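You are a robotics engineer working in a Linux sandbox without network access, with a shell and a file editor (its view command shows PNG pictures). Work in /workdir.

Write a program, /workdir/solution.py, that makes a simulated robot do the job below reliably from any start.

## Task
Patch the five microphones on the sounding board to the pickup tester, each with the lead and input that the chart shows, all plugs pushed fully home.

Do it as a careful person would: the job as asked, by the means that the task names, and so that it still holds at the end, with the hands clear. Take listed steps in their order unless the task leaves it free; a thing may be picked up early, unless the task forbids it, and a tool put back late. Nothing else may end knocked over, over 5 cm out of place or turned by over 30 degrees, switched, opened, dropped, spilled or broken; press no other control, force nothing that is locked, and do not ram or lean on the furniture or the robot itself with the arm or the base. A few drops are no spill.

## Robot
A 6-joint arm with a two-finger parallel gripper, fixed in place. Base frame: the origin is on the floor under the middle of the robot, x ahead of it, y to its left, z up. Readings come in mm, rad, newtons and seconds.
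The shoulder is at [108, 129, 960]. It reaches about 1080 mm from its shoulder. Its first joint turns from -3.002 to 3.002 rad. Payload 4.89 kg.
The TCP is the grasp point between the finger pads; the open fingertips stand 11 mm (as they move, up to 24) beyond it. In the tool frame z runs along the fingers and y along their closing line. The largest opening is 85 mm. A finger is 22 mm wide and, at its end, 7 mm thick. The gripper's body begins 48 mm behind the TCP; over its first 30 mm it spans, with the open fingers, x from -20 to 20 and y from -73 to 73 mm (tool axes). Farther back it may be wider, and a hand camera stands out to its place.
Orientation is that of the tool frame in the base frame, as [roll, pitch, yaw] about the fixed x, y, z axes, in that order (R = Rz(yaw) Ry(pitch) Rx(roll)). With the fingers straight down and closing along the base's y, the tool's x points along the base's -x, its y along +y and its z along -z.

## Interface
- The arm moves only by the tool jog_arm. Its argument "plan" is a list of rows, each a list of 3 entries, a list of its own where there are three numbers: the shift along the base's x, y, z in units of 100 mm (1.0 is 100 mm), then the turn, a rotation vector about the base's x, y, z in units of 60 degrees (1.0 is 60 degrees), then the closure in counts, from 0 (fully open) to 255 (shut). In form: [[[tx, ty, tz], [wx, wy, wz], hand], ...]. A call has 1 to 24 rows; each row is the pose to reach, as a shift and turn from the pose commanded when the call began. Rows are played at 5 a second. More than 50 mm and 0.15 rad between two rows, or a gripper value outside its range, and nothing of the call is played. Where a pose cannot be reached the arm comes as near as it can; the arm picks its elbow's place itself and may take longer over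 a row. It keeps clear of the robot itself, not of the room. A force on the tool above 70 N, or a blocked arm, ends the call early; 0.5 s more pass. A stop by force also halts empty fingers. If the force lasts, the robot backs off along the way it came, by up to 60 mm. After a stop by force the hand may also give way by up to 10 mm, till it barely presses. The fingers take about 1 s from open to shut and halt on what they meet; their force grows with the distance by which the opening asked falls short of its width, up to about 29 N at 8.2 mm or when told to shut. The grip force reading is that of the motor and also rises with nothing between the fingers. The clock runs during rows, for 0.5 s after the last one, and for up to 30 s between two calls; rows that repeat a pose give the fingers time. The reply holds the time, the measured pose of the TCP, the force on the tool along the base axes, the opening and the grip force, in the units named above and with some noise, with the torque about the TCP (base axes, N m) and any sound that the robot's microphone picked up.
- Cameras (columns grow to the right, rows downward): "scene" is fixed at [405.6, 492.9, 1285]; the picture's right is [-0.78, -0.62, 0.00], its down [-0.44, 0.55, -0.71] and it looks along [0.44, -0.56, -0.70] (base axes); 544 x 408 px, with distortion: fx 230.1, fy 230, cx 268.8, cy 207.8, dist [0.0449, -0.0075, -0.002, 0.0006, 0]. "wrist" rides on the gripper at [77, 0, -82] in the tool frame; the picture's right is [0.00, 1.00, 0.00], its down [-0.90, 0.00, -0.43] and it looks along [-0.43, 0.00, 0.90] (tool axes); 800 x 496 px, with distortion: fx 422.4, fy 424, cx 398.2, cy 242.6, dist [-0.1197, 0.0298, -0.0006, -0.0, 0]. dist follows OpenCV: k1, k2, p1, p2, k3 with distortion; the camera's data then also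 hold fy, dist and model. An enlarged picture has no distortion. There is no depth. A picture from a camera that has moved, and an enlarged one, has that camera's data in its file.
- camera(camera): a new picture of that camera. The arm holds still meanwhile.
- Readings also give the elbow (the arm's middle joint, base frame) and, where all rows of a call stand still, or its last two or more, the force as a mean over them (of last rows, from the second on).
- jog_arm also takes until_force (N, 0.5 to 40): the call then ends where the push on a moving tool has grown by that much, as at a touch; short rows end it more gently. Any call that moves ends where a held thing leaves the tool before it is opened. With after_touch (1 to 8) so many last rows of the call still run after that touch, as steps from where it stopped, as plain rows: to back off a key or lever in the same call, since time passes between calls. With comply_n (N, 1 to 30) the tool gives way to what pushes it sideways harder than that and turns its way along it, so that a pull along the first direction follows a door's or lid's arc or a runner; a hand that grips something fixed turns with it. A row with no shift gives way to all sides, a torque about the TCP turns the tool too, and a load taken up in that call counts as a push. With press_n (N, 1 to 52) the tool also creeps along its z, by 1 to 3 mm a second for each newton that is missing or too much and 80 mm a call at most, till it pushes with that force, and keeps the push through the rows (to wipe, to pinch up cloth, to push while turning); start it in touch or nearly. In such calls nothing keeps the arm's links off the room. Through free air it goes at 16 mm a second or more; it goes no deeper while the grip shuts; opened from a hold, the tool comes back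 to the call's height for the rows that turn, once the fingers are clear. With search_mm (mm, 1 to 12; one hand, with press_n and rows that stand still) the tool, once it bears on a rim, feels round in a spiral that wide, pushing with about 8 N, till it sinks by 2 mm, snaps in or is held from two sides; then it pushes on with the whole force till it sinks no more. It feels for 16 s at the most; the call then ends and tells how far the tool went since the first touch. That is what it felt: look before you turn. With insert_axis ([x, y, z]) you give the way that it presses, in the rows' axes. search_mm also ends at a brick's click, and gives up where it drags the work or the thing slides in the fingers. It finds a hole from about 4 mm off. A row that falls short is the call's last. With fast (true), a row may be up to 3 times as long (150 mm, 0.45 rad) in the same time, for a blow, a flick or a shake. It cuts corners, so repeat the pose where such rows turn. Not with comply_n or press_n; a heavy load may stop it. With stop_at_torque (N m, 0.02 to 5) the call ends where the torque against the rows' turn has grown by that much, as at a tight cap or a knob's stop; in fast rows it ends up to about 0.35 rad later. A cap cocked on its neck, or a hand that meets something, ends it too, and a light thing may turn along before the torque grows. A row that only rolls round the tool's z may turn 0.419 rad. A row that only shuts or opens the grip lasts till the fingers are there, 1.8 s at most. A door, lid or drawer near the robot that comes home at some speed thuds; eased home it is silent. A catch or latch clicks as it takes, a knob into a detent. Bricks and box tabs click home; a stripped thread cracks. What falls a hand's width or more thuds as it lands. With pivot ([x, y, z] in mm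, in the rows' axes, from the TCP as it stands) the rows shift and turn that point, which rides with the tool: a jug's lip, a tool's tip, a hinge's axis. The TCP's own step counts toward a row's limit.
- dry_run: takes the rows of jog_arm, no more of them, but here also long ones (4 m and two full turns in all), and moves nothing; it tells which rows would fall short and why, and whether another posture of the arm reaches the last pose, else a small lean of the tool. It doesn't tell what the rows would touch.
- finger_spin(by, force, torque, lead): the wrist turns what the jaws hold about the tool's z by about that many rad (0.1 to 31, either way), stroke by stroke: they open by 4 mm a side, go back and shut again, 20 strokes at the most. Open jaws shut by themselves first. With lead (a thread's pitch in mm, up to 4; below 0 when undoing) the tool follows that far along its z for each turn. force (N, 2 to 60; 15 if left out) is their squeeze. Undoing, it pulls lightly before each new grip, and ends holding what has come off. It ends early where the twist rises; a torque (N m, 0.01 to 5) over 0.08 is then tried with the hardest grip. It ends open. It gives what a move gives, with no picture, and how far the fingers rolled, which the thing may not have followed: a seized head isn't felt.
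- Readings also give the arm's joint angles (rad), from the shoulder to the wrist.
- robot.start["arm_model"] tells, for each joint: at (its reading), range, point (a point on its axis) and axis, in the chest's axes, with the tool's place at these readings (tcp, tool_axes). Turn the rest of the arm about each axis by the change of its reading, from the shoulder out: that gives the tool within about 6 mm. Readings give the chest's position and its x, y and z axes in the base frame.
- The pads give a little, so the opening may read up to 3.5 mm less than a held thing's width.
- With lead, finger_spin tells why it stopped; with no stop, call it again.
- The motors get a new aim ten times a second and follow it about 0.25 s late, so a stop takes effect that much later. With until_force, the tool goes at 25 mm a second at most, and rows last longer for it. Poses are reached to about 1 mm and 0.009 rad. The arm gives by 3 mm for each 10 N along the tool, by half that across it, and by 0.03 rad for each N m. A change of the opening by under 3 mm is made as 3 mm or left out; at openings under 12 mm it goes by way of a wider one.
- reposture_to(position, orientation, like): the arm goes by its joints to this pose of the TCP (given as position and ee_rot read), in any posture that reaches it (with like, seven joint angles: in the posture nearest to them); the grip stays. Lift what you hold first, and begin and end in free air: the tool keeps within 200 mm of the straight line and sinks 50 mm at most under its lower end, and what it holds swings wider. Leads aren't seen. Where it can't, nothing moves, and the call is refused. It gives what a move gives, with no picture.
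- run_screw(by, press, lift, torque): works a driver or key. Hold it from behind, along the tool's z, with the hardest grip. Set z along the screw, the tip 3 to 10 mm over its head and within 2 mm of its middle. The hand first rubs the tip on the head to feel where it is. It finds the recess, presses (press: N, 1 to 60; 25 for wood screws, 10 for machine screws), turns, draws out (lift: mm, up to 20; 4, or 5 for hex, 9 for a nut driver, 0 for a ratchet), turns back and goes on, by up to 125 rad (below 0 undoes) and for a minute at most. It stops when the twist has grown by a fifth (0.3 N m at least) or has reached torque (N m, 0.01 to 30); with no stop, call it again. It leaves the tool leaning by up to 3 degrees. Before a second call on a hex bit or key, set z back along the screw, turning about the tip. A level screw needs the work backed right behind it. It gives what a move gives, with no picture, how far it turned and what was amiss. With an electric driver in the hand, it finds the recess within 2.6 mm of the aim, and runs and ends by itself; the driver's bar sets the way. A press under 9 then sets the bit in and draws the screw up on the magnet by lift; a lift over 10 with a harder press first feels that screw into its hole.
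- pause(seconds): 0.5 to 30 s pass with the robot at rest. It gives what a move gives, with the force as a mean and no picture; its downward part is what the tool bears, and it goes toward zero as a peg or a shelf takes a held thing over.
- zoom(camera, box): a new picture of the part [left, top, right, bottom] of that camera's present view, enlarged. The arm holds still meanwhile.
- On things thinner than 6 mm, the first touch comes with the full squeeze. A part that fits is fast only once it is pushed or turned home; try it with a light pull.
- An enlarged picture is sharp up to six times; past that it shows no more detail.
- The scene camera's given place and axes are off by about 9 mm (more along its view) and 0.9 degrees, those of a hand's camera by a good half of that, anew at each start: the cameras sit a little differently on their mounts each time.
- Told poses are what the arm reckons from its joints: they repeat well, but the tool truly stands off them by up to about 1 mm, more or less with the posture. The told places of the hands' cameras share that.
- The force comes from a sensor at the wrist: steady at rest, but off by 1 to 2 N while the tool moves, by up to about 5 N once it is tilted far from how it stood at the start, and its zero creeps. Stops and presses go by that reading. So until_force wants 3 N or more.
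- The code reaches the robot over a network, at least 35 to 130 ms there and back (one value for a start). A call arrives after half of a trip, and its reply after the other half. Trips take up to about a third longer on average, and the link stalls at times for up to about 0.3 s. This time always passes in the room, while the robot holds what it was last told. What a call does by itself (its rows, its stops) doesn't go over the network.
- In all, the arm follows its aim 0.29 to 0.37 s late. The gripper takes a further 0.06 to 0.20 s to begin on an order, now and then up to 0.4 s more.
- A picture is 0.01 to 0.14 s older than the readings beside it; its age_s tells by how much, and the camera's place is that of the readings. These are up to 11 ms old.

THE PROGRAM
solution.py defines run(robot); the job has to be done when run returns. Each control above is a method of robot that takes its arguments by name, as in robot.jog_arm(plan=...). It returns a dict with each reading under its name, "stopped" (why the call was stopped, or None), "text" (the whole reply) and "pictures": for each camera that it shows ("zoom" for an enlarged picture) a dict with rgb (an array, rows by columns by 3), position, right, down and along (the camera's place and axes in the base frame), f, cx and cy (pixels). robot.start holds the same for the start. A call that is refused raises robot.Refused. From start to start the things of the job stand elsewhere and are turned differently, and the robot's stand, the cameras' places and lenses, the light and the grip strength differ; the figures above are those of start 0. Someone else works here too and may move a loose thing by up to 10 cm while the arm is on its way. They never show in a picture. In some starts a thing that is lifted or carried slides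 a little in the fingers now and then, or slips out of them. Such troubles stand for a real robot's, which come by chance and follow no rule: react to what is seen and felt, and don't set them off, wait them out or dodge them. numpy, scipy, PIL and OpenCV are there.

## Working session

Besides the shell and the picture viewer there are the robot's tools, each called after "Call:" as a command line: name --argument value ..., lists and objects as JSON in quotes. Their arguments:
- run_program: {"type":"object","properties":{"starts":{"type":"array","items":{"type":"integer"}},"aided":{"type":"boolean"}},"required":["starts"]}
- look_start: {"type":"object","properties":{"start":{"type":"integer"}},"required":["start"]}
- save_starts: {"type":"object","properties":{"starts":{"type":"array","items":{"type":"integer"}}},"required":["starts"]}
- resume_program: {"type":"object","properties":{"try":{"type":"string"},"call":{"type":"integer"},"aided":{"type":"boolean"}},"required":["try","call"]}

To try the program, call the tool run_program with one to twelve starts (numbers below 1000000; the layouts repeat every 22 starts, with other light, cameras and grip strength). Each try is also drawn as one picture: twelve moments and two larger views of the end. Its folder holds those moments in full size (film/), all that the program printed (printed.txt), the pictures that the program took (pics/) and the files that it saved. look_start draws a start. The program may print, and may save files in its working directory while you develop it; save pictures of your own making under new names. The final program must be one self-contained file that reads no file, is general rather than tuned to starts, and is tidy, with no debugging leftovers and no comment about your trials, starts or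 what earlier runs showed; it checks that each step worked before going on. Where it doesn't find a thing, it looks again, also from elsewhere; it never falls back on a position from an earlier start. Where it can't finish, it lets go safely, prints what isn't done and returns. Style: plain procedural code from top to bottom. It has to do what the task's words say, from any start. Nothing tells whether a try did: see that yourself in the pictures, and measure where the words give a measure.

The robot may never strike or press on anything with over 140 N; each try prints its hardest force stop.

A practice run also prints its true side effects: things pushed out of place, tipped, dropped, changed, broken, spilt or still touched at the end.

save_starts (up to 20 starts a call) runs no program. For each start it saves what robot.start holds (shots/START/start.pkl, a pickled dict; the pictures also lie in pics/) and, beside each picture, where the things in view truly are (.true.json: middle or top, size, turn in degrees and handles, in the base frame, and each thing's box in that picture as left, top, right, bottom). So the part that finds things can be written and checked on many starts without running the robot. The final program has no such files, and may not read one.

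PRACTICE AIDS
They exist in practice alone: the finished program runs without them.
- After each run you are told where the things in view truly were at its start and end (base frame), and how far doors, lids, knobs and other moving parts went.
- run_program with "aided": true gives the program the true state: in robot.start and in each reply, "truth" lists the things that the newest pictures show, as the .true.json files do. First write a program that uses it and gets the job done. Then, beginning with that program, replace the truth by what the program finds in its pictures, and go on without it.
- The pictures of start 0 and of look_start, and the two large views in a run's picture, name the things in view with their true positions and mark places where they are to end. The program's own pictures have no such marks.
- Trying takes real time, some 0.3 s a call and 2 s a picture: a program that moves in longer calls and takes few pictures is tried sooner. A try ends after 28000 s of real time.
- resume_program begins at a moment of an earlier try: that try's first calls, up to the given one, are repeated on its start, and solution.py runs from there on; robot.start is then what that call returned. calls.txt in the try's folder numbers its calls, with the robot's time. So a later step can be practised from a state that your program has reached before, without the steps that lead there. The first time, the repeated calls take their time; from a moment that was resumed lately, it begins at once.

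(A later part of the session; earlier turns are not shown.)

View /workdir/v/a.png

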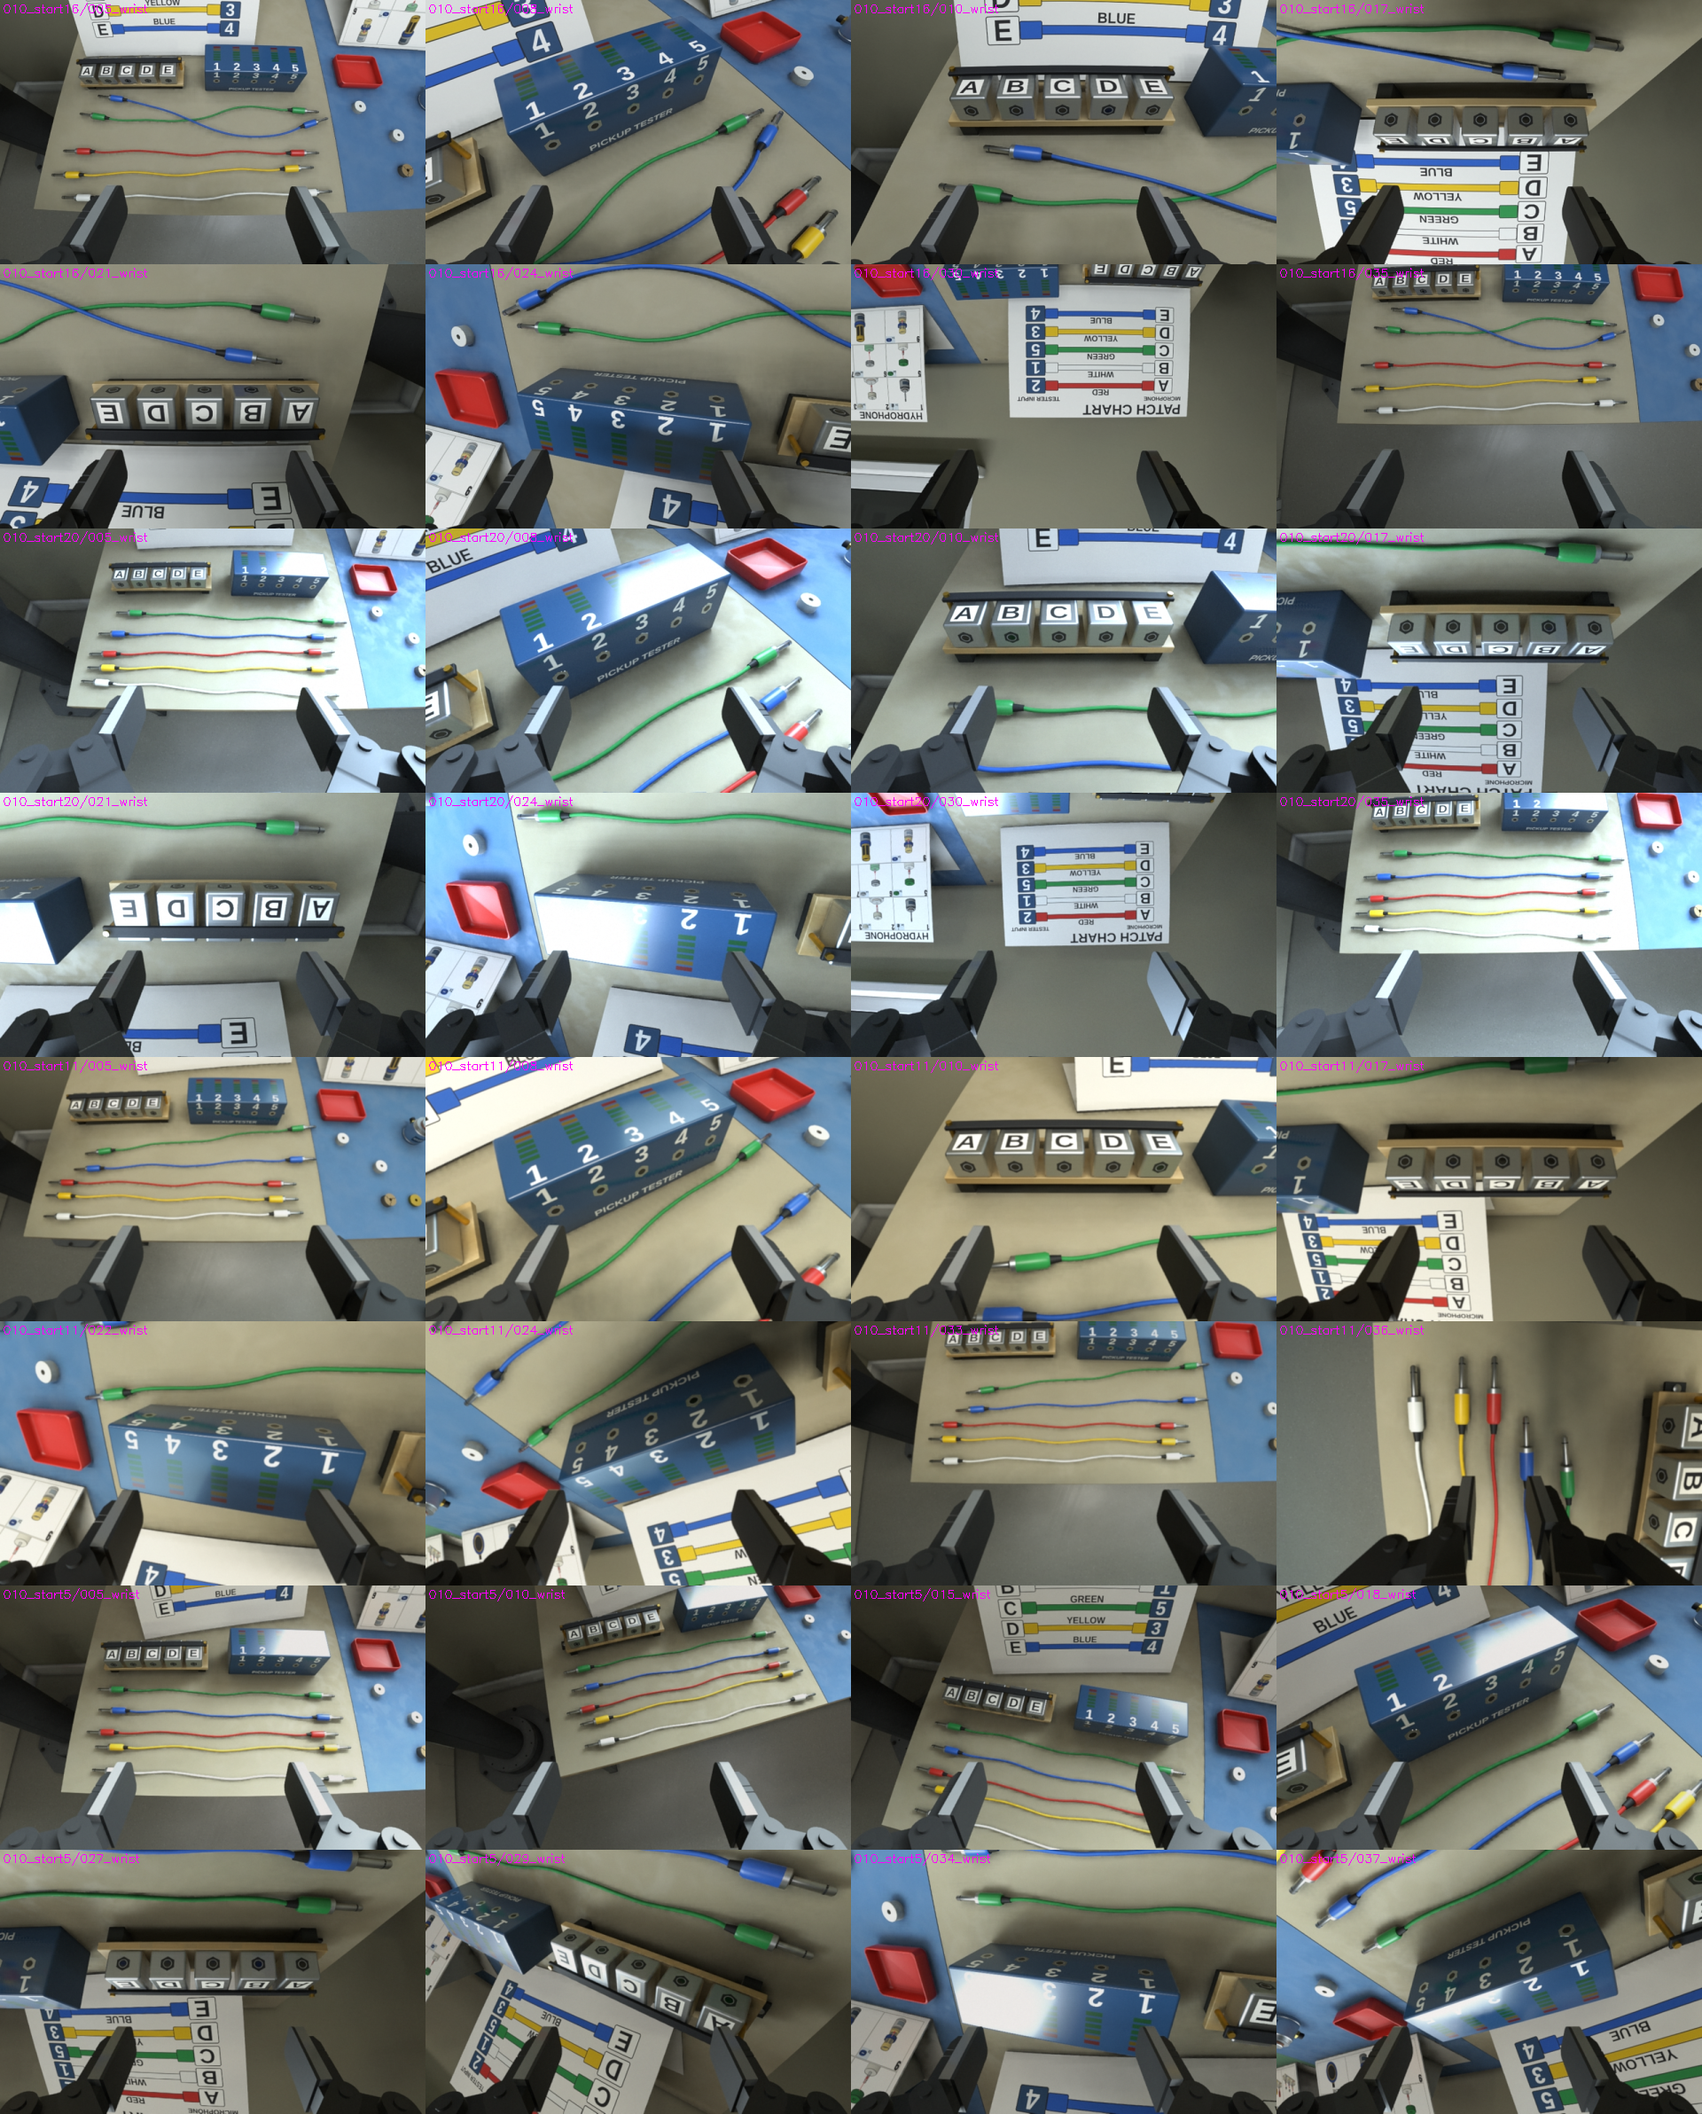

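```bash
cd /workdir && ls -la . src exp && cat mk.sh dev.py && cat src/a_base.py src/b_dev.py
```

```text
.:
total 96
drwxr-xr-x 10 agent agent  4096 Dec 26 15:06 .
drwxr-xr-x 22 root  root   4096 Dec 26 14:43 ..
drwxr-xr-x  2 agent agent  4096 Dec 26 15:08 __pycache__
-rw-r--r--  1 agent agent   829 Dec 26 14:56 dev.py
drwxr-xr-x  2 agent agent  4096 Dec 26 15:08 exp
-rw-r--r--  1 agent agent  1324 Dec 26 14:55 geo.py
-rwxr-xr-x  1 agent agent   112 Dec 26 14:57 mk.sh
-rw-r--r--  1 agent agent   702 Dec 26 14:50 mos.py
drwxr-xr-x  2 agent agent  4096 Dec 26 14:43 pics
drwxr-xr-x 25 agent agent  4096 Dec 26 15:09 runs
drwxr-xr-x 42 agent agent  4096 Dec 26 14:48 shots
-rw-r--r--  1 agent agent 23214 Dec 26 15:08 solution.py
drwxr-xr-x  2 agent agent  4096 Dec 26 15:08 src
drwxr-xr-x  3 agent agent  4096 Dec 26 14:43 start0
-rw-r--r--  1 agent agent  1694 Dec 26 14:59 t1.py
-rw-r--r--  1 agent agent  1104 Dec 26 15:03 t2.py
-rw-r--r--  1 agent agent  1215 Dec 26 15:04 t3.py
-rw-r--r--  1 agent agent   851 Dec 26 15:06 t4.py
drwxr-xr-x  2 agent agent  4096 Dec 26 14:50 v

exp:
total 20
drwxr-xr-x  2 agent agent 4096 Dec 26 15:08 .
drwxr-xr-x 10 agent agent 4096 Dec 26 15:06 ..
-rw-r--r--  1 agent agent 1445 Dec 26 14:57 cal.py
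-rw-r--r--  1 agent agent 2192 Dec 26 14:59 e1.py
-rw-r--r--  1 agent agent  782 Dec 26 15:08 e2.py

src:
total 40
drwxr-xr-x  2 agent agent 4096 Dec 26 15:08 .
drwxr-xr-x 10 agent agent 4096 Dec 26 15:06 ..
-rw-r--r--  1 agent agent 7189 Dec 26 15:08 a_base.py
-rw-r--r--  1 agent agent 4128 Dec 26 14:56 b_dev.py
-rw-r--r--  1 agent agent 4537 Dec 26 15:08 c_arm.py
-rw-r--r--  1 agent agent 2798 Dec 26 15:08 d_survey.py
-rw-r--r--  1 agent agent 3780 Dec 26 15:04 e_plugs.py
#!/bin/bash
cd /workdir; cat src/[a-y]_*.py ${1:-src/z_run.py} > solution.py; python3 -m py_compile solution.py
import glob, json, os, time
for _f in sorted(glob.glob('/workdir/src/[a-z]_*.py')): exec(compile(open(_f).read(),_f,'exec'))
np.set_printoptions(precision=2,suppress=True,linewidth=200)
def loadpic(f):
    c=json.load(open(f.replace('.png','.json')))
    c['rgb']=cv2.imread(f)[...,::-1].copy(); return c
def lv(f,corr=np.zeros(6)): return make_view(loadpic(f),np.array(corr,float))
def save(f,im): cv2.imwrite('/workdir/v/'+f,np.clip(im,0,255).astype(np.uint8)[...,::-1] if im.ndim==3 else np.clip(im,0,255).astype(np.uint8))
def tile(ims,cols):
    h=max(i.shape[0] for i in ims);w=max(i.shape[1] for i in ims)
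    M=np.zeros(((len(ims)+cols-1)//cols*h,cols*w,3),np.uint8)
    for k,i in enumerate(ims): M[k//cols*h:k//cols*h+i.shape[0],k%cols*w:k%cols*w+i.shape[1]]=np.clip(i if i.ndim==3 else i[...,None],0,255)
    return M
"""Patch the five microphones to the pickup tester as the chart shows.

The hand camera finds the sounding board and the tester and is calibrated on
their sockets; then the chart is read, and the plugs are picked up and pushed
home one by one. Lengths are in mm and angles in rad, in the base frame.
"""
import itertools

import cv2
import numpy as np
from scipy import ndimage
from scipy.optimize import least_squares, linear_sum_assignment
from scipy.spatial.transform import Rotation

UP = np.array([0.0, 0.0, 1.0])
DEG = np.pi / 180

# Socket spacing, and where each label lies: above and behind its socket.
DEVICES = {
    "board": dict(labels="ABCDE", pitch=44.0, top=17.0, back=15.5, ink=-1),
    "tester": dict(labels="12345", pitch=40.0, top=34.0, back=11.0, ink=1),
}
SOCKET_HEIGHT = 46.0
LABEL_HEIGHT = 17.0

# The search for the devices: bearing and distance of the spot looked at, and the way of looking (degrees).
BENCH_HEIGHT = 740.0
LOOKOUTS = [(38, 740, 135), (30, 650, 120), (48, 740, 145), (15, 700, 100), (60, 650, 160), (-10, 650, 80)]
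# The views of the sockets: device, and the hand's azimuth from the way in, lean and roll (degrees).
SURVEY = [("tester", -30, 60, 0), ("board", 0, 65, 0), ("board", 180, -45, 0), ("board", 180, -20, -30),
          ("board", 180, 0, 0), ("tester", 180, 0, -15), ("tester", 150, -25, 0)]

# Hue, its spread and the least saturation of the coloured leads.
HUES = dict(red=(0, 20, 0.35), yellow=(50, 16, 0.38), green=(132, 35, 0.28), blue=(220, 20, 0.40))
COLOURS = [*HUES, "white"]

# Centre lines of the printed characters, in hundredths of their height.
STROKES = {
    "A": [[-40, 46, 0, -44, 40, 46], [-24, 17, 24, 17]],
    "B": [[-33, -42, -33, 42, 12, 42, 30, 35, 36, 20, 29, 5, 10, -2, -33, -2],
          [-33, -42, 12, -42, 27, -35, 31, -22, 25, -8, 10, -2]],
    "C": [[35, -24, 22, -38, 2, -43, -22, -36, -35, -16, -37, 0, -35, 16, -22, 36, 2, 43, 22, 38, 37, 22]],
    "D": [[-33, -42, -33, 42, 2, 42, 24, 34, 35, 16, 37, 0, 35, -16, 24, -34, 2, -42, -33, -42]],
    "E": [[33, -42, -29, -42, -29, 42, 35, 42], [-29, -1, 29, -1]],
    "1": [[-24, -27, 4, -43, 4, 42], [-25, 42, 28, 42]],
    "2": [[-24, -25, -16, -39, 0, -43, 17, -38, 24, -24, 17, -8, -14, 18, -26, 42, 27, 42]],
    "3": [[-24, -27, -15, -39, 0, -43, 16, -39, 23, -25, 16, -8, -5, -2, 18, 4, 26, 21, 18, 38, 0, 43, -17, 39, -26, 26]],
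    "4": [[15, 44, 15, -43, -32, 22, 33, 22]],
    "5": [[24, -42, -19, -42, -23, -1, -8, -9, 6, -10, 21, -2, 27, 16, 19, 37, 0, 43, -16, 39, -25, 28]],
}


class Trouble(Exception):
    """A step did not work."""


# ------------------------------------------------------------------ geometry

def unit(v):
    return v / np.linalg.norm(v, axis=-1, keepdims=True)


def level(azimuth):
    return np.array([np.cos(azimuth), np.sin(azimuth), 0.0])


def azimuth_of(v):
    return np.arctan2(v[1], v[0])


def wrap(angle):
    return (angle + np.pi) % (2 * np.pi) - np.pi


def turn(vector):
    return Rotation.from_rotvec(vector).as_matrix()


def tool_axes(azimuth, lean=0.0, roll=0.0):
    """Fingers down, camera towards the azimuth; lean points the fingers that way, roll to its right."""
    x = level(azimuth)
    return turn(-roll * x) @ np.column_stack([x, np.cross(x, UP), -UP]) @ turn([0, lean, 0])


# ------------------------------------------------------------------- pictures

def make_view(picture, correction):
    """A hand picture with its camera's pose, corrected for the way it sits on its mount."""
    axes = Rotation.from_matrix(np.column_stack([picture["right"], picture["down"], picture["along"]])).as_matrix()
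    view = dict(rgb=picture["rgb"], told=(np.array(picture["position"], float), axes),
                focal=np.array([picture["f"], picture.get("fy", picture["f"])]),
                centre=np.array([picture["cx"], picture["cy"]]),
                dist=np.array(picture.get("dist", np.zeros(5)), float))
    return corrected(view, correction)


def corrected(view, correction):
    place, axes = view["told"]
    return dict(view, place=place + axes @ correction[:3], axes=axes @ turn(correction[3:]))


def project(view, points):
    """Pixels of points; those behind the camera or far beside it land outside the picture."""
    local = (points - view["place"]) @ view["axes"]
    x, y = (np.clip(local[..., i] / np.maximum(local[..., 2], 1e-3), -1.5, 1.5) for i in (0, 1))
    k1, k2, p1, p2, k3 = view["dist"]
    r = x * x + y * y
    radial = 1 + r * (k1 + r * (k2 + r * k3))
    bent = np.stack([x * radial + 2 * p1 * x * y + p2 * (r + 2 * x * x),
                     y * radial + 2 * p2 * x * y + p1 * (r + 2 * y * y)], -1)
    return bent * view["focal"] + view["centre"]


def rays(view, pixels):
    matrix = np.array([[view["focal"][0], 0, view["centre"][0]], [0, view["focal"][1], view["centre"][1]], [0, 0, 1]])
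    flat = cv2.undistortPoints(np.array(pixels, float).reshape(-1, 1, 2), matrix, view["dist"]).reshape(-1, 2)
    return unit(np.column_stack([flat, np.ones(len(flat))]) @ view["axes"].T)


def on_plane(view, pixels, point, normal):
    along = rays(view, pixels)
    return view["place"] + along * (((point - view["place"]) @ normal) / (along @ normal))[:, None]


def in_picture(view, points, margin=0):
    pixels = project(view, points)
    return np.all((pixels >= margin) & (pixels < np.array(view["rgb"].shape[1::-1]) - 1 - margin), axis=-1)


def sample(view, points, image=None):
    """The picture's colours at a grid of points."""
    pixels = project(view, points).astype(np.float32)
    image = view["rgb"].astype(np.float32) if image is None else image
    return cv2.remap(image, pixels[..., 0], pixels[..., 1], cv2.INTER_LINEAR, borderMode=cv2.BORDER_REPLICATE)


def grid(middle, right, down, half_width, half_height, step):
    across, rows = (np.arange(-round(half / step), round(half / step) + 1) * step for half in (half_width, half_height))
    return middle + across[None, :, None] * right + rows[:, None, None] * down


def glyph(character, height, size):
    """A bright character of that height in pixels, in the middle of a square."""
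    canvas = np.zeros((size * 8, size * 8), np.uint8)
    for stroke in STROKES[character]:
        line = np.reshape(stroke, (-1, 2)) * height * 0.08 + size * 4 - 0.5
        cv2.polylines(canvas, [np.round(line).astype(np.int32)], False, 255, max(1, round(height * 1.4)))
    return cv2.resize(canvas, (size, size), interpolation=cv2.INTER_AREA).astype(np.float32)


def match(image, template):
    """Correlation of the template centred on each pixel."""
    score = cv2.matchTemplate(image, template, cv2.TM_CCOEFF_NORMED)
    return np.pad(score, [(n // 2, n // 2) for n in template.shape[:2]])


def peak(score):
    """The best score and its place from the map's middle, to a fraction of a pixel."""
    row, column = np.unravel_index(np.argmax(score[1:-1, 1:-1]), np.subtract(score.shape, 2))
    near = score[row:row + 3, column:column + 3]
    fine = [(line[0] - line[2]) / min(2 * (line[0] - 2 * line[1] + line[2]), -1e-9) for line in (near[1], near[:, 1])]
    return near[1, 1], np.array([column + 1, row + 1]) + np.clip(fine, -1, 1) - (np.array(score.shape[::-1]) - 1) / 2


# -------------------------------------------------- the board and the tester

def sockets(name, pose):
    """The five sockets of a device whose pose is its middle socket and the way in."""
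    return pose[:3] + np.outer(np.arange(-2, 3) * DEVICES[name]["pitch"], np.cross(level(pose[3]), UP))


def label_scores(view, name, middle, azimuth, half, step):
    """How well the device's row of five labels fits around each point of a level grid."""
    device, inward = DEVICES[name], level(azimuth)
    points = grid(middle, np.cross(inward, UP), -inward, half + 2.5 * device["pitch"], half + 15, step)
    image = device["ink"] * sample(view, points).min(axis=2)
    image += np.indices(image.shape).sum(axis=0) % 2 * 6.0
    seen = in_picture(view, points)
    size = 2 * round(10.5 / step) + 1
    total = 0
    for i, character in enumerate(device["labels"]):
        template = ndimage.gaussian_filter(glyph(character, LABEL_HEIGHT / step, size), 0.8 / step)
        total = total + np.roll(match(image, template) * seen, round((2 - i) * device["pitch"] / step), axis=1)
    return total / 5, points


def find_device(view, name, middle):
    """Rough pose of a device from its labels, or None. The middle is a point on the bench."""
    device = DEVICES[name]
    rise = (SOCKET_HEIGHT + device["top"]) * UP

    def best(around, azimuths, half, step):
        found = []
        for azimuth in azimuths:
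            score, points = label_scores(view, name, around, azimuth, half, step)
            found.append((score.max(), azimuth, points.reshape(-1, 3)[score.argmax()]))
        return max(found, key=lambda entry: entry[0])

    facing = azimuth_of(view["axes"][:, 2])
    _, azimuth, point = best(middle + rise, facing + np.arange(-60, 61, 2) * DEG, 300, 2.0)
    score, azimuth, point = best(point, azimuth + np.arange(-2, 2.1, 0.5) * DEG, 8, 1.0)
    if score < 0.5:
        return None
    return np.append(point - device["top"] * UP - device["back"] * level(azimuth), azimuth)


def socket_template(name, step):
    """A hexagonal nut round a dark hole: dark on a microphone, bright on the tester."""
    x, y, _ = np.moveaxis(grid(np.zeros(3), np.eye(3)[0], np.eye(3)[1], 9.5, 9.5, step), -1, 0)
    radius = np.hypot(x, y)
    across = np.maximum(abs(x), 0.5 * abs(x) + 0.866 * abs(y))
    face, nut, rim, hole = (1.0, 0.2, 0.9, 0.1) if name == "board" else (0.35, 1.0, 1.0, 0.1)
    shade = np.select([radius < 3.8, radius < 4.4, across < 6.6], [hole, rim, nut], face)
    return ndimage.gaussian_filter(shade, 0.4 / step).astype(np.float32)


def spot_sockets(view, name, pose, slack):
    """Pixels of the sockets that show clearly, by their index."""
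    step, right = 0.25, np.cross(level(pose[3]), UP)
    template = socket_template(name, step)
    found = {}
    for index, socket in enumerate(sockets(name, pose)):
        points = grid(socket, right, -UP, 9.5 + slack, 9.5 + slack, step)
        score, shift = peak(match(sample(view, points)[..., :2].mean(axis=2), template))
        spot = socket + step * (shift[0] * right - shift[1] * UP)
        if score > 0.6 and in_picture(view, grid(spot, right, UP, 9, 9, 9)).all():
            found[index] = project(view, spot)
    return found


def calibrate(sightings, poses, correction):
    """Fit the camera's mounting error and both devices' poses to all socket sightings."""
    def errors(x):
        result = [x[:3] / 5.0, x[3:6] / 0.01, [(x[8] - x[12]) / 0.3]]
        for view, name, found in sightings:
            points = sockets(name, x[6:10] if name == "board" else x[10:14])[list(found)]
            view = corrected(view, x[:6])
            scale = np.linalg.norm(points - view["place"], axis=1, keepdims=True) / view["focal"][0]
            result.append(((project(view, points) - np.array(list(found.values()))) * scale / 0.3).ravel())
        return np.concatenate(result)

    fit = least_squares(errors, np.concatenate([correction, poses["board"], poses["tester"]]),
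                        loss="soft_l1", x_scale="jac")
    return dict(board=fit.x[6:10], tester=fit.x[10:14]), fit.x[:6], 0.3 * np.sqrt(np.mean(fit.fun[7:] ** 2))
```

```bash
cd /workdir && cat src/c_arm.py src/d_survey.py src/e_plugs.py exp/e1.py exp/e2.py mos.py
```

```text
# -------------------------------------------------------------------- the arm

def pose_of(reading):
    return np.array(reading["position"], float), Rotation.from_euler("xyz", reading["ee_rot"]).as_matrix()


def start_rig(robot):
    """All that the steps share: the robot, its last reading, and what has been learnt."""
    place, axes = pose_of(robot.start)
    camera, camera_axes = make_view(robot.start["pictures"]["wrist"], np.zeros(6))["told"]
    model = robot.start["arm_model"]
    arm = dict(at=np.array(model["at"]), range=np.array(model["range"]), axis=np.array(model["axis"]),
               point=np.array(model["point"]) + robot.start["chest position"], tool=(place, axes))
    return dict(robot=robot, now=robot.start, arm=arm, closure=0, correction=np.zeros(6),
                mount=(axes.T @ (camera - place), axes.T @ camera_axes))


def forward(arm, joints):
    """The tool's pose at these joint angles, and how each joint moves it."""
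    axes, shift, lines = np.eye(3), np.zeros(3), []
    for axis, point, spin in zip(arm["axis"], arm["point"], turn(arm["axis"] * (joints - arm["at"])[:, None])):
        lines.append((axes @ axis, axes @ point + shift))
        shift = shift + axes @ (point - spin @ point)
        axes = axes @ spin
    place = axes @ arm["tool"][0] + shift
    directions, points = np.array(lines).transpose(1, 0, 2)
    return place, axes @ arm["tool"][1], np.hstack([np.cross(directions, place - points) / 500, directions]).T


def joints_for(rig, place, axes):
    """Joint angles for a pose, or None unless the elbow stays bent and all joints are off their ends."""
    arm = rig["arm"]
    joints = arm["at"].copy()
    swing = azimuth_of(place) - azimuth_of(arm["tool"][0])
    joints[0] += swing
    joints[6] += wrap(swing - azimuth_of(axes[:, 1]) + azimuth_of(arm["tool"][1][:, 1]))
    for _ in range(25):
        at, at_axes, jacobian = forward(arm, joints)
        error = np.append((place - at) / 500, Rotation.from_matrix(axes @ at_axes.T).as_rotvec())
        if np.linalg.norm(error) < 1e-3:
            joints[6] = wrap(joints[6])
            free = np.minimum(joints - arm["range"][:, 0], arm["range"][:, 1] - joints)
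            return joints if np.all(free >= [0.1, 0.1, -1, 0.33, 0.1, 0.1, 0.04]) else None
        step = jacobian.T @ np.linalg.solve(jacobian @ jacobian.T + 1e-3 * np.eye(6), error)
        joints += step * min(1, 0.5 / abs(step).max())
    return None


def jog(rig, rows, **options):
    """Play rows of (shift, turn) with the present closure."""
    plan = [[(np.asarray(shift) / 100).tolist(), (np.asarray(spin) / (60 * DEG)).tolist(), int(rig["closure"])]
            for shift, spin in rows]
    rig["now"] = rig["robot"].jog_arm(plan=plan, **options)
    return rig["now"]


def move(rig, place, axes=None, speed=1.0, rest=1):
    """Go in a straight line through free air, turning the way that the wrist's range allows."""
    start, start_axes = pose_of(rig["now"])
    axes = start_axes if axes is None else axes
    shift, spin = place - start, Rotation.from_matrix(axes @ start_axes.T).as_rotvec()
    count = int(max(np.linalg.norm(shift) / 45, np.linalg.norm(spin) / 0.14) / speed) + 1
    joints, goal = np.array(rig["now"]["joint angles"]), joints_for(rig, place, axes)
    wide = goal is not None and abs(goal[6] - joints[6]) > 2.2
    if wide or count + rest > 24:
        halfway = forward(rig["arm"], (joints + goal) / 2)[1] if wide else turn(spin / 2) @ start_axes
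        move(rig, start + shift / 2, halfway, speed, 0)
        move(rig, place, axes, speed, rest)
        return
    shares = np.append(np.arange(1, count + 1) / count, np.ones(rest))
    reply = jog(rig, [(shift * share, spin * share) for share in shares])
    if reply["stopped"]:
        raise Trouble("the arm was stopped: " + reply["stopped"])


def rise_to(rig, height):
    place, _ = pose_of(rig["now"])
    if place[2] < height - 1:
        move(rig, np.append(place[:2], height), rest=0)


def snap(rig):
    return make_view(rig["robot"].camera(camera="wrist")["pictures"]["wrist"], rig["correction"])


def viewpoint(rig, target, axes, distance, dip=0.0):
    """Where the TCP has to be for the camera to see the target that far above the picture's middle."""
    place, camera = rig["mount"]
    return target - axes @ (place + distance * (np.cos(dip) * camera[:, 2] - np.sin(dip) * camera[:, 1]))


def look_at(rig, target, axes, distance, dip=0.0):
    move(rig, viewpoint(rig, target, axes, distance, dip), axes, rest=3)
    return snap(rig)


# ----------------------------------------------------------------- the survey

def bench_point(rig, right, inward, height=0.0):
    """A point by its offsets from the bench midway between the fronts of the two devices."""
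    middle = (rig["poses"]["board"] + rig["poses"]["tester"]) / 2
    way = level(middle[3])
    return middle[:3] + right * np.cross(way, UP) + inward * way + (height - SOCKET_HEIGHT) * UP


def facing(rig):
    return (rig["poses"]["board"][3] + rig["poses"]["tester"][3]) / 2


def search_devices(rig):
    """Look over the reach of the arm from high up until both devices are found."""
    rise_to(rig, 1130)
    poses = {}
    for bearing, distance, azimuth in LOOKOUTS:
        target, axes = distance * level(bearing * DEG) + BENCH_HEIGHT * UP, tool_axes(azimuth * DEG, 45 * DEG)
        place = viewpoint(rig, target, axes, 500, 5 * DEG)
        if joints_for(rig, place, axes) is None:
            continue
        move(rig, np.append(place[:2], 1130), tool_axes(azimuth * DEG, 15 * DEG), rest=0)
        view = look_at(rig, target, axes, 500, 5 * DEG)
        for name in DEVICES.keys() - poses.keys():
            pose = find_device(view, name, target)
            if pose is not None:
                poses[name] = pose
        if len(poses) == len(DEVICES):
            rig["poses"] = poses
            return
        rise_to(rig, 1130)
    raise Trouble("the sounding board and the tester were not both found")


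def swing_round(rig, azimuth):
    """Turn the hand high over the free part of the bench."""
    rise_to(rig, bench_point(rig, 0, 0, 150)[2])
    move(rig, bench_point(rig, -40, -110, 220), tool_axes(azimuth), rest=0)


def survey_sockets(rig):
    """See the sockets with the hand in very different attitudes, and fit camera and devices to that."""
    views = []
    for name, azimuth, lean, roll in SURVEY:
        pose = rig["poses"][name]
        axes = tool_axes(pose[3] + azimuth * DEG, lean * DEG, roll * DEG)
        if joints_for(rig, viewpoint(rig, pose[:3], axes, 210, 5 * DEG), axes) is None:
            continue
        if axes[:, 1] @ pose_of(rig["now"])[1][:, 1] < 0:
            swing_round(rig, pose[3] + azimuth * DEG)
        views.append((look_at(rig, pose[:3], axes, 210, 5 * DEG), name))
    for slack in (15, 4, 2):
        sightings = [(view, name, spot_sockets(corrected(view, rig["correction"]), name, rig["poses"][name], slack))
                     for view, name in views]
        sightings = [entry for entry in sightings if len(entry[2]) >= 3]
        if len(sightings) < 5:
            return False
        rig["poses"], rig["correction"], misfit = calibrate(sightings, rig["poses"], rig["correction"])
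    print("sockets seen in %d pictures, misfit %.2f mm" % (len(sightings), misfit))
    return misfit < 0.45


# ------------------------------------------------------------------ the plugs

def hue_fit(rgb):
    """For each lead colour, how nearly (0 to 1) the pixels have it."""
    hue, saturation, _ = np.moveaxis(cv2.cvtColor(np.float32(rgb).reshape(1, -1, 3) / 255, cv2.COLOR_RGB2HSV)[0], -1, 0)
    fits = [np.clip(1.6 - abs((hue - middle + 180) % 360 - 180) / spread, 0, 1) * np.clip((saturation - least) / 0.12, 0, 1)
            for middle, spread, least in HUES.values()]
    fits.append(np.clip((0.30 - saturation) / 0.12, 0, 1))
    return np.stack(fits, -1).reshape(*np.shape(rgb)[:-1], len(COLOURS))


def patch_mean(view, image, middles, along, front, back, side, half_width):
    """Mean colour of a strip of the level plane through each plug's axis."""
    lengthwise, crosswise = np.meshgrid(np.linspace(back, front, 5), side + half_width * np.array([-1, 0, 1]))
    points = (middles[:, None] + lengthwise.reshape(-1, 1) * along[:, None]
              + crosswise.reshape(-1, 1) * np.cross(along, UP)[:, None])
    return sample(view, points, image).mean(axis=1)


def plug_scores(view, image, middles, along):
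    """How much each pose looks like a plug: an even barrel with two edges, and a black sleeve behind it."""
    def strip(*extent):
        return patch_mean(view, image, middles, along, *extent) + 12

    def unlike(a, b):
        return np.linalg.norm(np.log(a / b), axis=1)

    front, back = strip(9, 0, 0, 3.5), strip(-2, -10, 0, 3.5)
    barrel = (front + back) / 2
    left, right = strip(10, -10, -4.5, 0.5), strip(10, -10, 4.5, 0.5)
    edges = np.minimum(np.maximum(unlike(left, strip(10, -10, -9.5, 1)), unlike(barrel, strip(10, -10, -9.5, 1))),
                       np.maximum(unlike(right, strip(10, -10, 9.5, 1)), unlike(barrel, strip(10, -10, 9.5, 1))))
    sleeve = strip(-18, -22, 0, 1).max(axis=1)
    beside = np.minimum(strip(-18, -24, -7.5, 1).max(axis=1), strip(-18, -24, 7.5, 1).max(axis=1))
    dark = np.log(np.minimum(barrel.max(axis=1), 1.2 * beside) / sleeve)
    shaft = strip(40, 24, 0, 1.5)
    metal = np.maximum(unlike(shaft, barrel), 0)
    uneven = unlike(front, back) + 0.5 * unlike(left, right)
    fit = hue_fit(barrel - 12)
    fit[:, -1] *= barrel.min(axis=1) > 0.9 * np.maximum(strip(10, -10, -9.5, 1).min(axis=1), strip(10, -10, 9.5, 1).min(axis=1))
    score = np.minimum(dark, 0.8) + np.minimum(edges, 0.8) + np.minimum(metal, 0.4) - 0.7 * uneven
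    return score * fit.max(axis=1) * (dark > 0.2), fit.argmax(axis=1)


def find_plugs(view, middle, half_width, half_height, right):
    """The plugs that lie on a patch of the bench, as dicts of colour, barrel middle and direction."""
    image = view["rgb"].astype(np.float32)
    points = grid(middle, right, np.cross(right, UP), half_width, half_height, 1.0)
    value = ndimage.gaussian_filter(sample(view, points, image).max(axis=2), 1.5) + 12
    dark = np.log(ndimage.grey_closing(value, 15) / value)
    seeds = points[(dark == ndimage.maximum_filter(dark, 7)) & (dark > 0.3) & in_picture(view, points, 3)]
    found = []
    for seed in seeds:
        along = np.array([level(a) for a in np.arange(0, 360, 6) * DEG for _ in range(9)])
        offsets = np.tile(list(itertools.product((17, 20, 23), (-1.5, 0, 1.5))), (60, 1))
        middles = seed + offsets[:, :1] * along + offsets[:, 1:] * np.cross(along, UP)
        score, colour = plug_scores(view, image, middles, along)
        best = score.argmax()
        if score[best] > 0.3:
            found.append(dict(colour=COLOURS[colour[best]], middle=middles[best], along=along[best], score=score[best]))
    found.sort(key=lambda plug: -plug["score"])
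    return [plug for i, plug in enumerate(found)
            if all(np.linalg.norm(plug["middle"] - other["middle"]) > 12 for other in found[:i])]


def brief(r,tag=''):
    extra=[l for l in r['text'].split('\n') if not l.startswith(('time','position','ee_rot','ft_force','torque','width','gripper_force','joint','elbow','chest'))]
    print(tag,r['time'],r['position'],r['ft_force'],r['torque'],r['width'],r['gripper_force'],r['stopped'],extra)
def run(robot):
    rig=start_rig(robot); rig['correction']=np.r_[1.07,-2.42,-2.59,np.array([-0.16,-0.21,-0.13])*DEG]
    poses={'board':np.array([492.28,372.03,785.9,135*DEG]),'tester':np.array([683.35,562.74,786.0,135*DEG])}
    O=np.zeros(3)
    az=224*DEG; c=np.array([447,229,747.])-11.5*level(az)
    move(rig,np.array([480,260,1000.]),tool_axes(180*DEG))
    move(rig,c+150*UP,tool_axes(az),rest=3); snap(rig)
    rig['closure']=171
    move(rig,c+60*UP,tool_axes(az),rest=3); snap(rig); brief(rig['now'])
    move(rig,c+25*UP,tool_axes(az),rest=2); brief(rig['now'])
    brief(jog(rig,[(-UP*k,O) for k in range(1,15)],until_force=4),'touch')
    p,R=pose_of(rig['now'])
    brief(jog(rig,[(UP*2,O)]*2),'up'); snap(rig)
    rig['closure']=255
    brief(jog(rig,[(O,O)]*4),'close'); snap(rig)
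    z0=rig['now']['position'][2]-747
    move(rig,c+(z0+45)*UP,tool_axes(az),rest=3); brief(rig['now'],'lift'); snap(rig)
    robot.zoom(camera='wrist',box=[240,150,560,450])
    s=sockets('board',poses['board'])[2]; w=level(135*DEG)
    move(rig,s-w*75+(z0+10)*UP,tool_axes(135*DEG),speed=0.6); brief(rig['now'],'pre')
    move(rig,s-w*58+z0*UP,tool_axes(135*DEG),rest=3); brief(rig['now'],'pre'); snap(rig)
    robot.zoom(camera='wrist',box=[240,150,560,450])
    robot.camera(camera='scene')
    for k in range(16):
        brief(jog(rig,[(w*3,O)]*3),'in %d'%k)
        print('    ',np.round([(np.array(rig['now']['position'])-s)@w+48,(np.array(rig['now']['position'])-s)@level(45*DEG),rig['now']['position'][2]-z0-s[2]],1),np.round(np.array(rig['now']['ft_force'])@w,1))
        if np.array(rig['now']['ft_force'])@w<-28: break
    snap(rig)
    rig['closure']=171
    brief(jog(rig,[(O,O)]*3),'open')
    brief(jog(rig,[(UP*30,O),(UP*60,O),(UP*60,O)]),'up')
    look_at(rig,s-w*60,tool_axes(135*DEG,25*DEG),250)
    look_at(rig,np.array([590,380,740.]),tool_axes(135*DEG,30*DEG),480,5*DEG)
def run(robot):
    import pickle
    rig=start_rig(robot)
    search_devices(rig)
    ok=survey_sockets(rig)
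    f=facing(rig)
    move(rig,bench_point(rig,0,-110,250),tool_axes(f+np.pi,-20*DEG),rest=0)
    look_at(rig,bench_point(rig,30,230,130),tool_axes(f+np.pi,-40*DEG),560,9*DEG)
    swing_round(rig,f)
    look_at(rig,bench_point(rig,0,-120),tool_axes(f,35*DEG),480,10*DEG)
    rig['closure']=171
    look_at(rig,bench_point(rig,-215,-150),tool_axes(f+90*DEG,15*DEG),230,3*DEG)
    swing_round(rig,f)
    look_at(rig,bench_point(rig,215,-150),tool_axes(f-85*DEG,35*DEG),230,3*DEG)
    pickle.dump({k:rig[k] for k in ('poses','correction','mount')},open('rig.pkl','wb'))
    print(ok,np.round(rig['poses']['board'],2),np.round(rig['poses']['tester']-rig['poses']['board'],2))
import sys,cv2,numpy as np
# usage: mos.py out cols rot scale files...
out,cols,rot,sc=sys.argv[1],int(sys.argv[2]),int(sys.argv[3]),float(sys.argv[4])
ims=[]
for f in sys.argv[5:]:
    im=cv2.imread(f)
    if rot: im=im[::-1,::-1].copy()
    im=cv2.resize(im,None,fx=sc,fy=sc,interpolation=cv2.INTER_AREA if sc<1 else cv2.INTER_CUBIC)
    cv2.putText(im,f.replace('runs/','').replace('pics/','').replace('.png',''),(3,14),0,0.45,(255,0,255),1); ims.append(im)
h=max(i.shape[0] for i in ims);w=max(i.shape[1] for i in ims)
rows=(len(ims)+cols-1)//cols
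M=np.zeros((rows*h,cols*w,3),np.uint8)
for k,i in enumerate(ims): M[k//cols*h:k//cols*h+i.shape[0],k%cols*w:k%cols*w+i.shape[1]]=i
cv2.imwrite(out,M)
```

```bash
cd /workdir && ls runs/010_start16 runs/010_start16/pics && cat runs/010_start16/printed.txt | tail -20; cat t3.py t4.py; nproc; free -g
```

```text
runs/010_start16:
calls.txt
film
film.png
pics
printed.txt
rig.pkl
solution.py

runs/010_start16/pics:
000_scene.json
000_scene.png
000_wrist.json
000_wrist.png
005_wrist.json
005_wrist.png
008_wrist.json
008_wrist.png
010_wrist.json
010_wrist.png
017_wrist.json
017_wrist.png
019_wrist.json
019_wrist.png
021_wrist.json
021_wrist.png
024_wrist.json
024_wrist.png
026_wrist.json
026_wrist.png
030_wrist.json
030_wrist.png
035_wrist.json
035_wrist.png
038_wrist.json
038_wrist.png
043_wrist.json
043_wrist.png
False [424.96 361.89 786.     2.35] [190.32 190.1    0.     0.  ]
from dev import *
import pickle
T=[];F=[];ims=[]
t0=time.time()
for s in range(40):
    d=pickle.load(open(f'shots/{s}/start.pkl','rb')); v=make_view(d['pictures']['wrist'],np.zeros(6))
    tr=[x for x in json.load(open(f'shots/{s}/pics/000_wrist.true.json'))['things'] if 'plug' in x['name']]
    P=find_plugs(v,np.array([640,390,747.]),350,170,level(45*DEG))
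    used=set()
    for x in tr:
        c=np.array(x['centre'])
        m=[(i,p) for i,p in enumerate(P) if np.linalg.norm(p['middle']+12*p['along']-c)<20 and p['colour']==x['name'].split()[0]]
        sc=m[0][1]['score'] if m else 0
        if m: used.add(m[0][0])
        T.append((sc,s,x['name'],c,v))
    for i,p in enumerate(P):
        if i not in used: F.append((p['score'],s,p['colour'],p['middle'],v,p['along']))
print(time.time()-t0,len(T),len(F))
T.sort(key=lambda a:a[0]);F.sort(key=lambda a:-a[0])
print(np.array([t[0] for t in T])[::6]); print(np.array([t[0] for t in F])[:50])
for t in T[:40]+F[:40]:
    a=t[5] if len(t)>5 else level(45*DEG)
    im=sample(t[4],grid(t[3],a,np.cross(a,UP),50,25,0.5)).astype(np.uint8); cv2.putText(im,'%.2f %d %s'%(t[0],t[1],t[2][:3]),(2,12),0,0.45,(255,0,255),1); ims.append(im)
save('a.png',tile(ims,8))
from dev import *
res={}
for d in ('0','2','8'):
    fs=sorted(glob.glob('runs/008_start%s/pics/*wrist.png'%d))[1:]
    V=[lv(f) for f in fs]
    p0={n:find_device(V[0],n,np.array([590,460,740.])) for n in DEVICES}; poses=p0
    corr=np.zeros(6)
    for slack in (14,3):
        S=[]
        for i in range(1,len(V)):
            for n in DEVICES:
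                f=spot_sockets(corrected(V[i],corr),n,poses[n],slack)
                if len(f)>2: S.append((i,(V[i],n,f)))
        poses,corr,rms=calibrate([s[1] for s in S],poses,corr)
    for sub in ([1,2,3,4,5],[1,3,6,9,15],[1,3,5,6,9,14,15],[2,3,4,6,9,15,16],[2,3,6,9,13,15,16],[2,3,4,6,9,12,13,15,16]):
        P,c,r=calibrate([s[1] for s in S if s[0] in sub],p0,np.zeros(6))
        print(d,sub,P['board'][:3]-poses['board'][:3],P['tester'][:3]-poses['tester'][:3],(c-corr)[:3],(c-corr)[3:]/DEG)
2
               total        used        free      shared  buff/cache   available
Mem:               3           0           3           0           0           3
Swap:              0           0           0
```

View /workdir/start0/pics/000_scene.png

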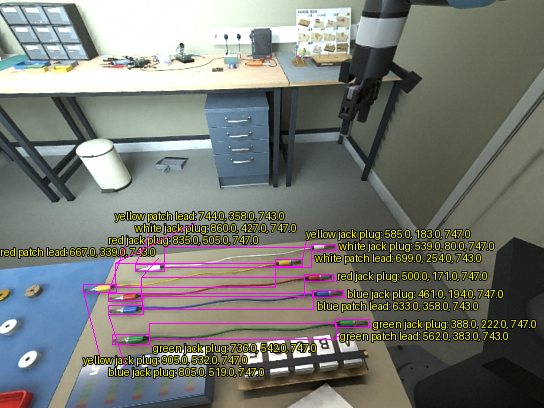

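```bash
cd /workdir && python3 mos.py v/a.png 3 0 0.66 runs/010_start16/pics/0{05,08,10,17,19,21,24,26,30,35,38,43}_wrist.png
```

```text
(no output)
```

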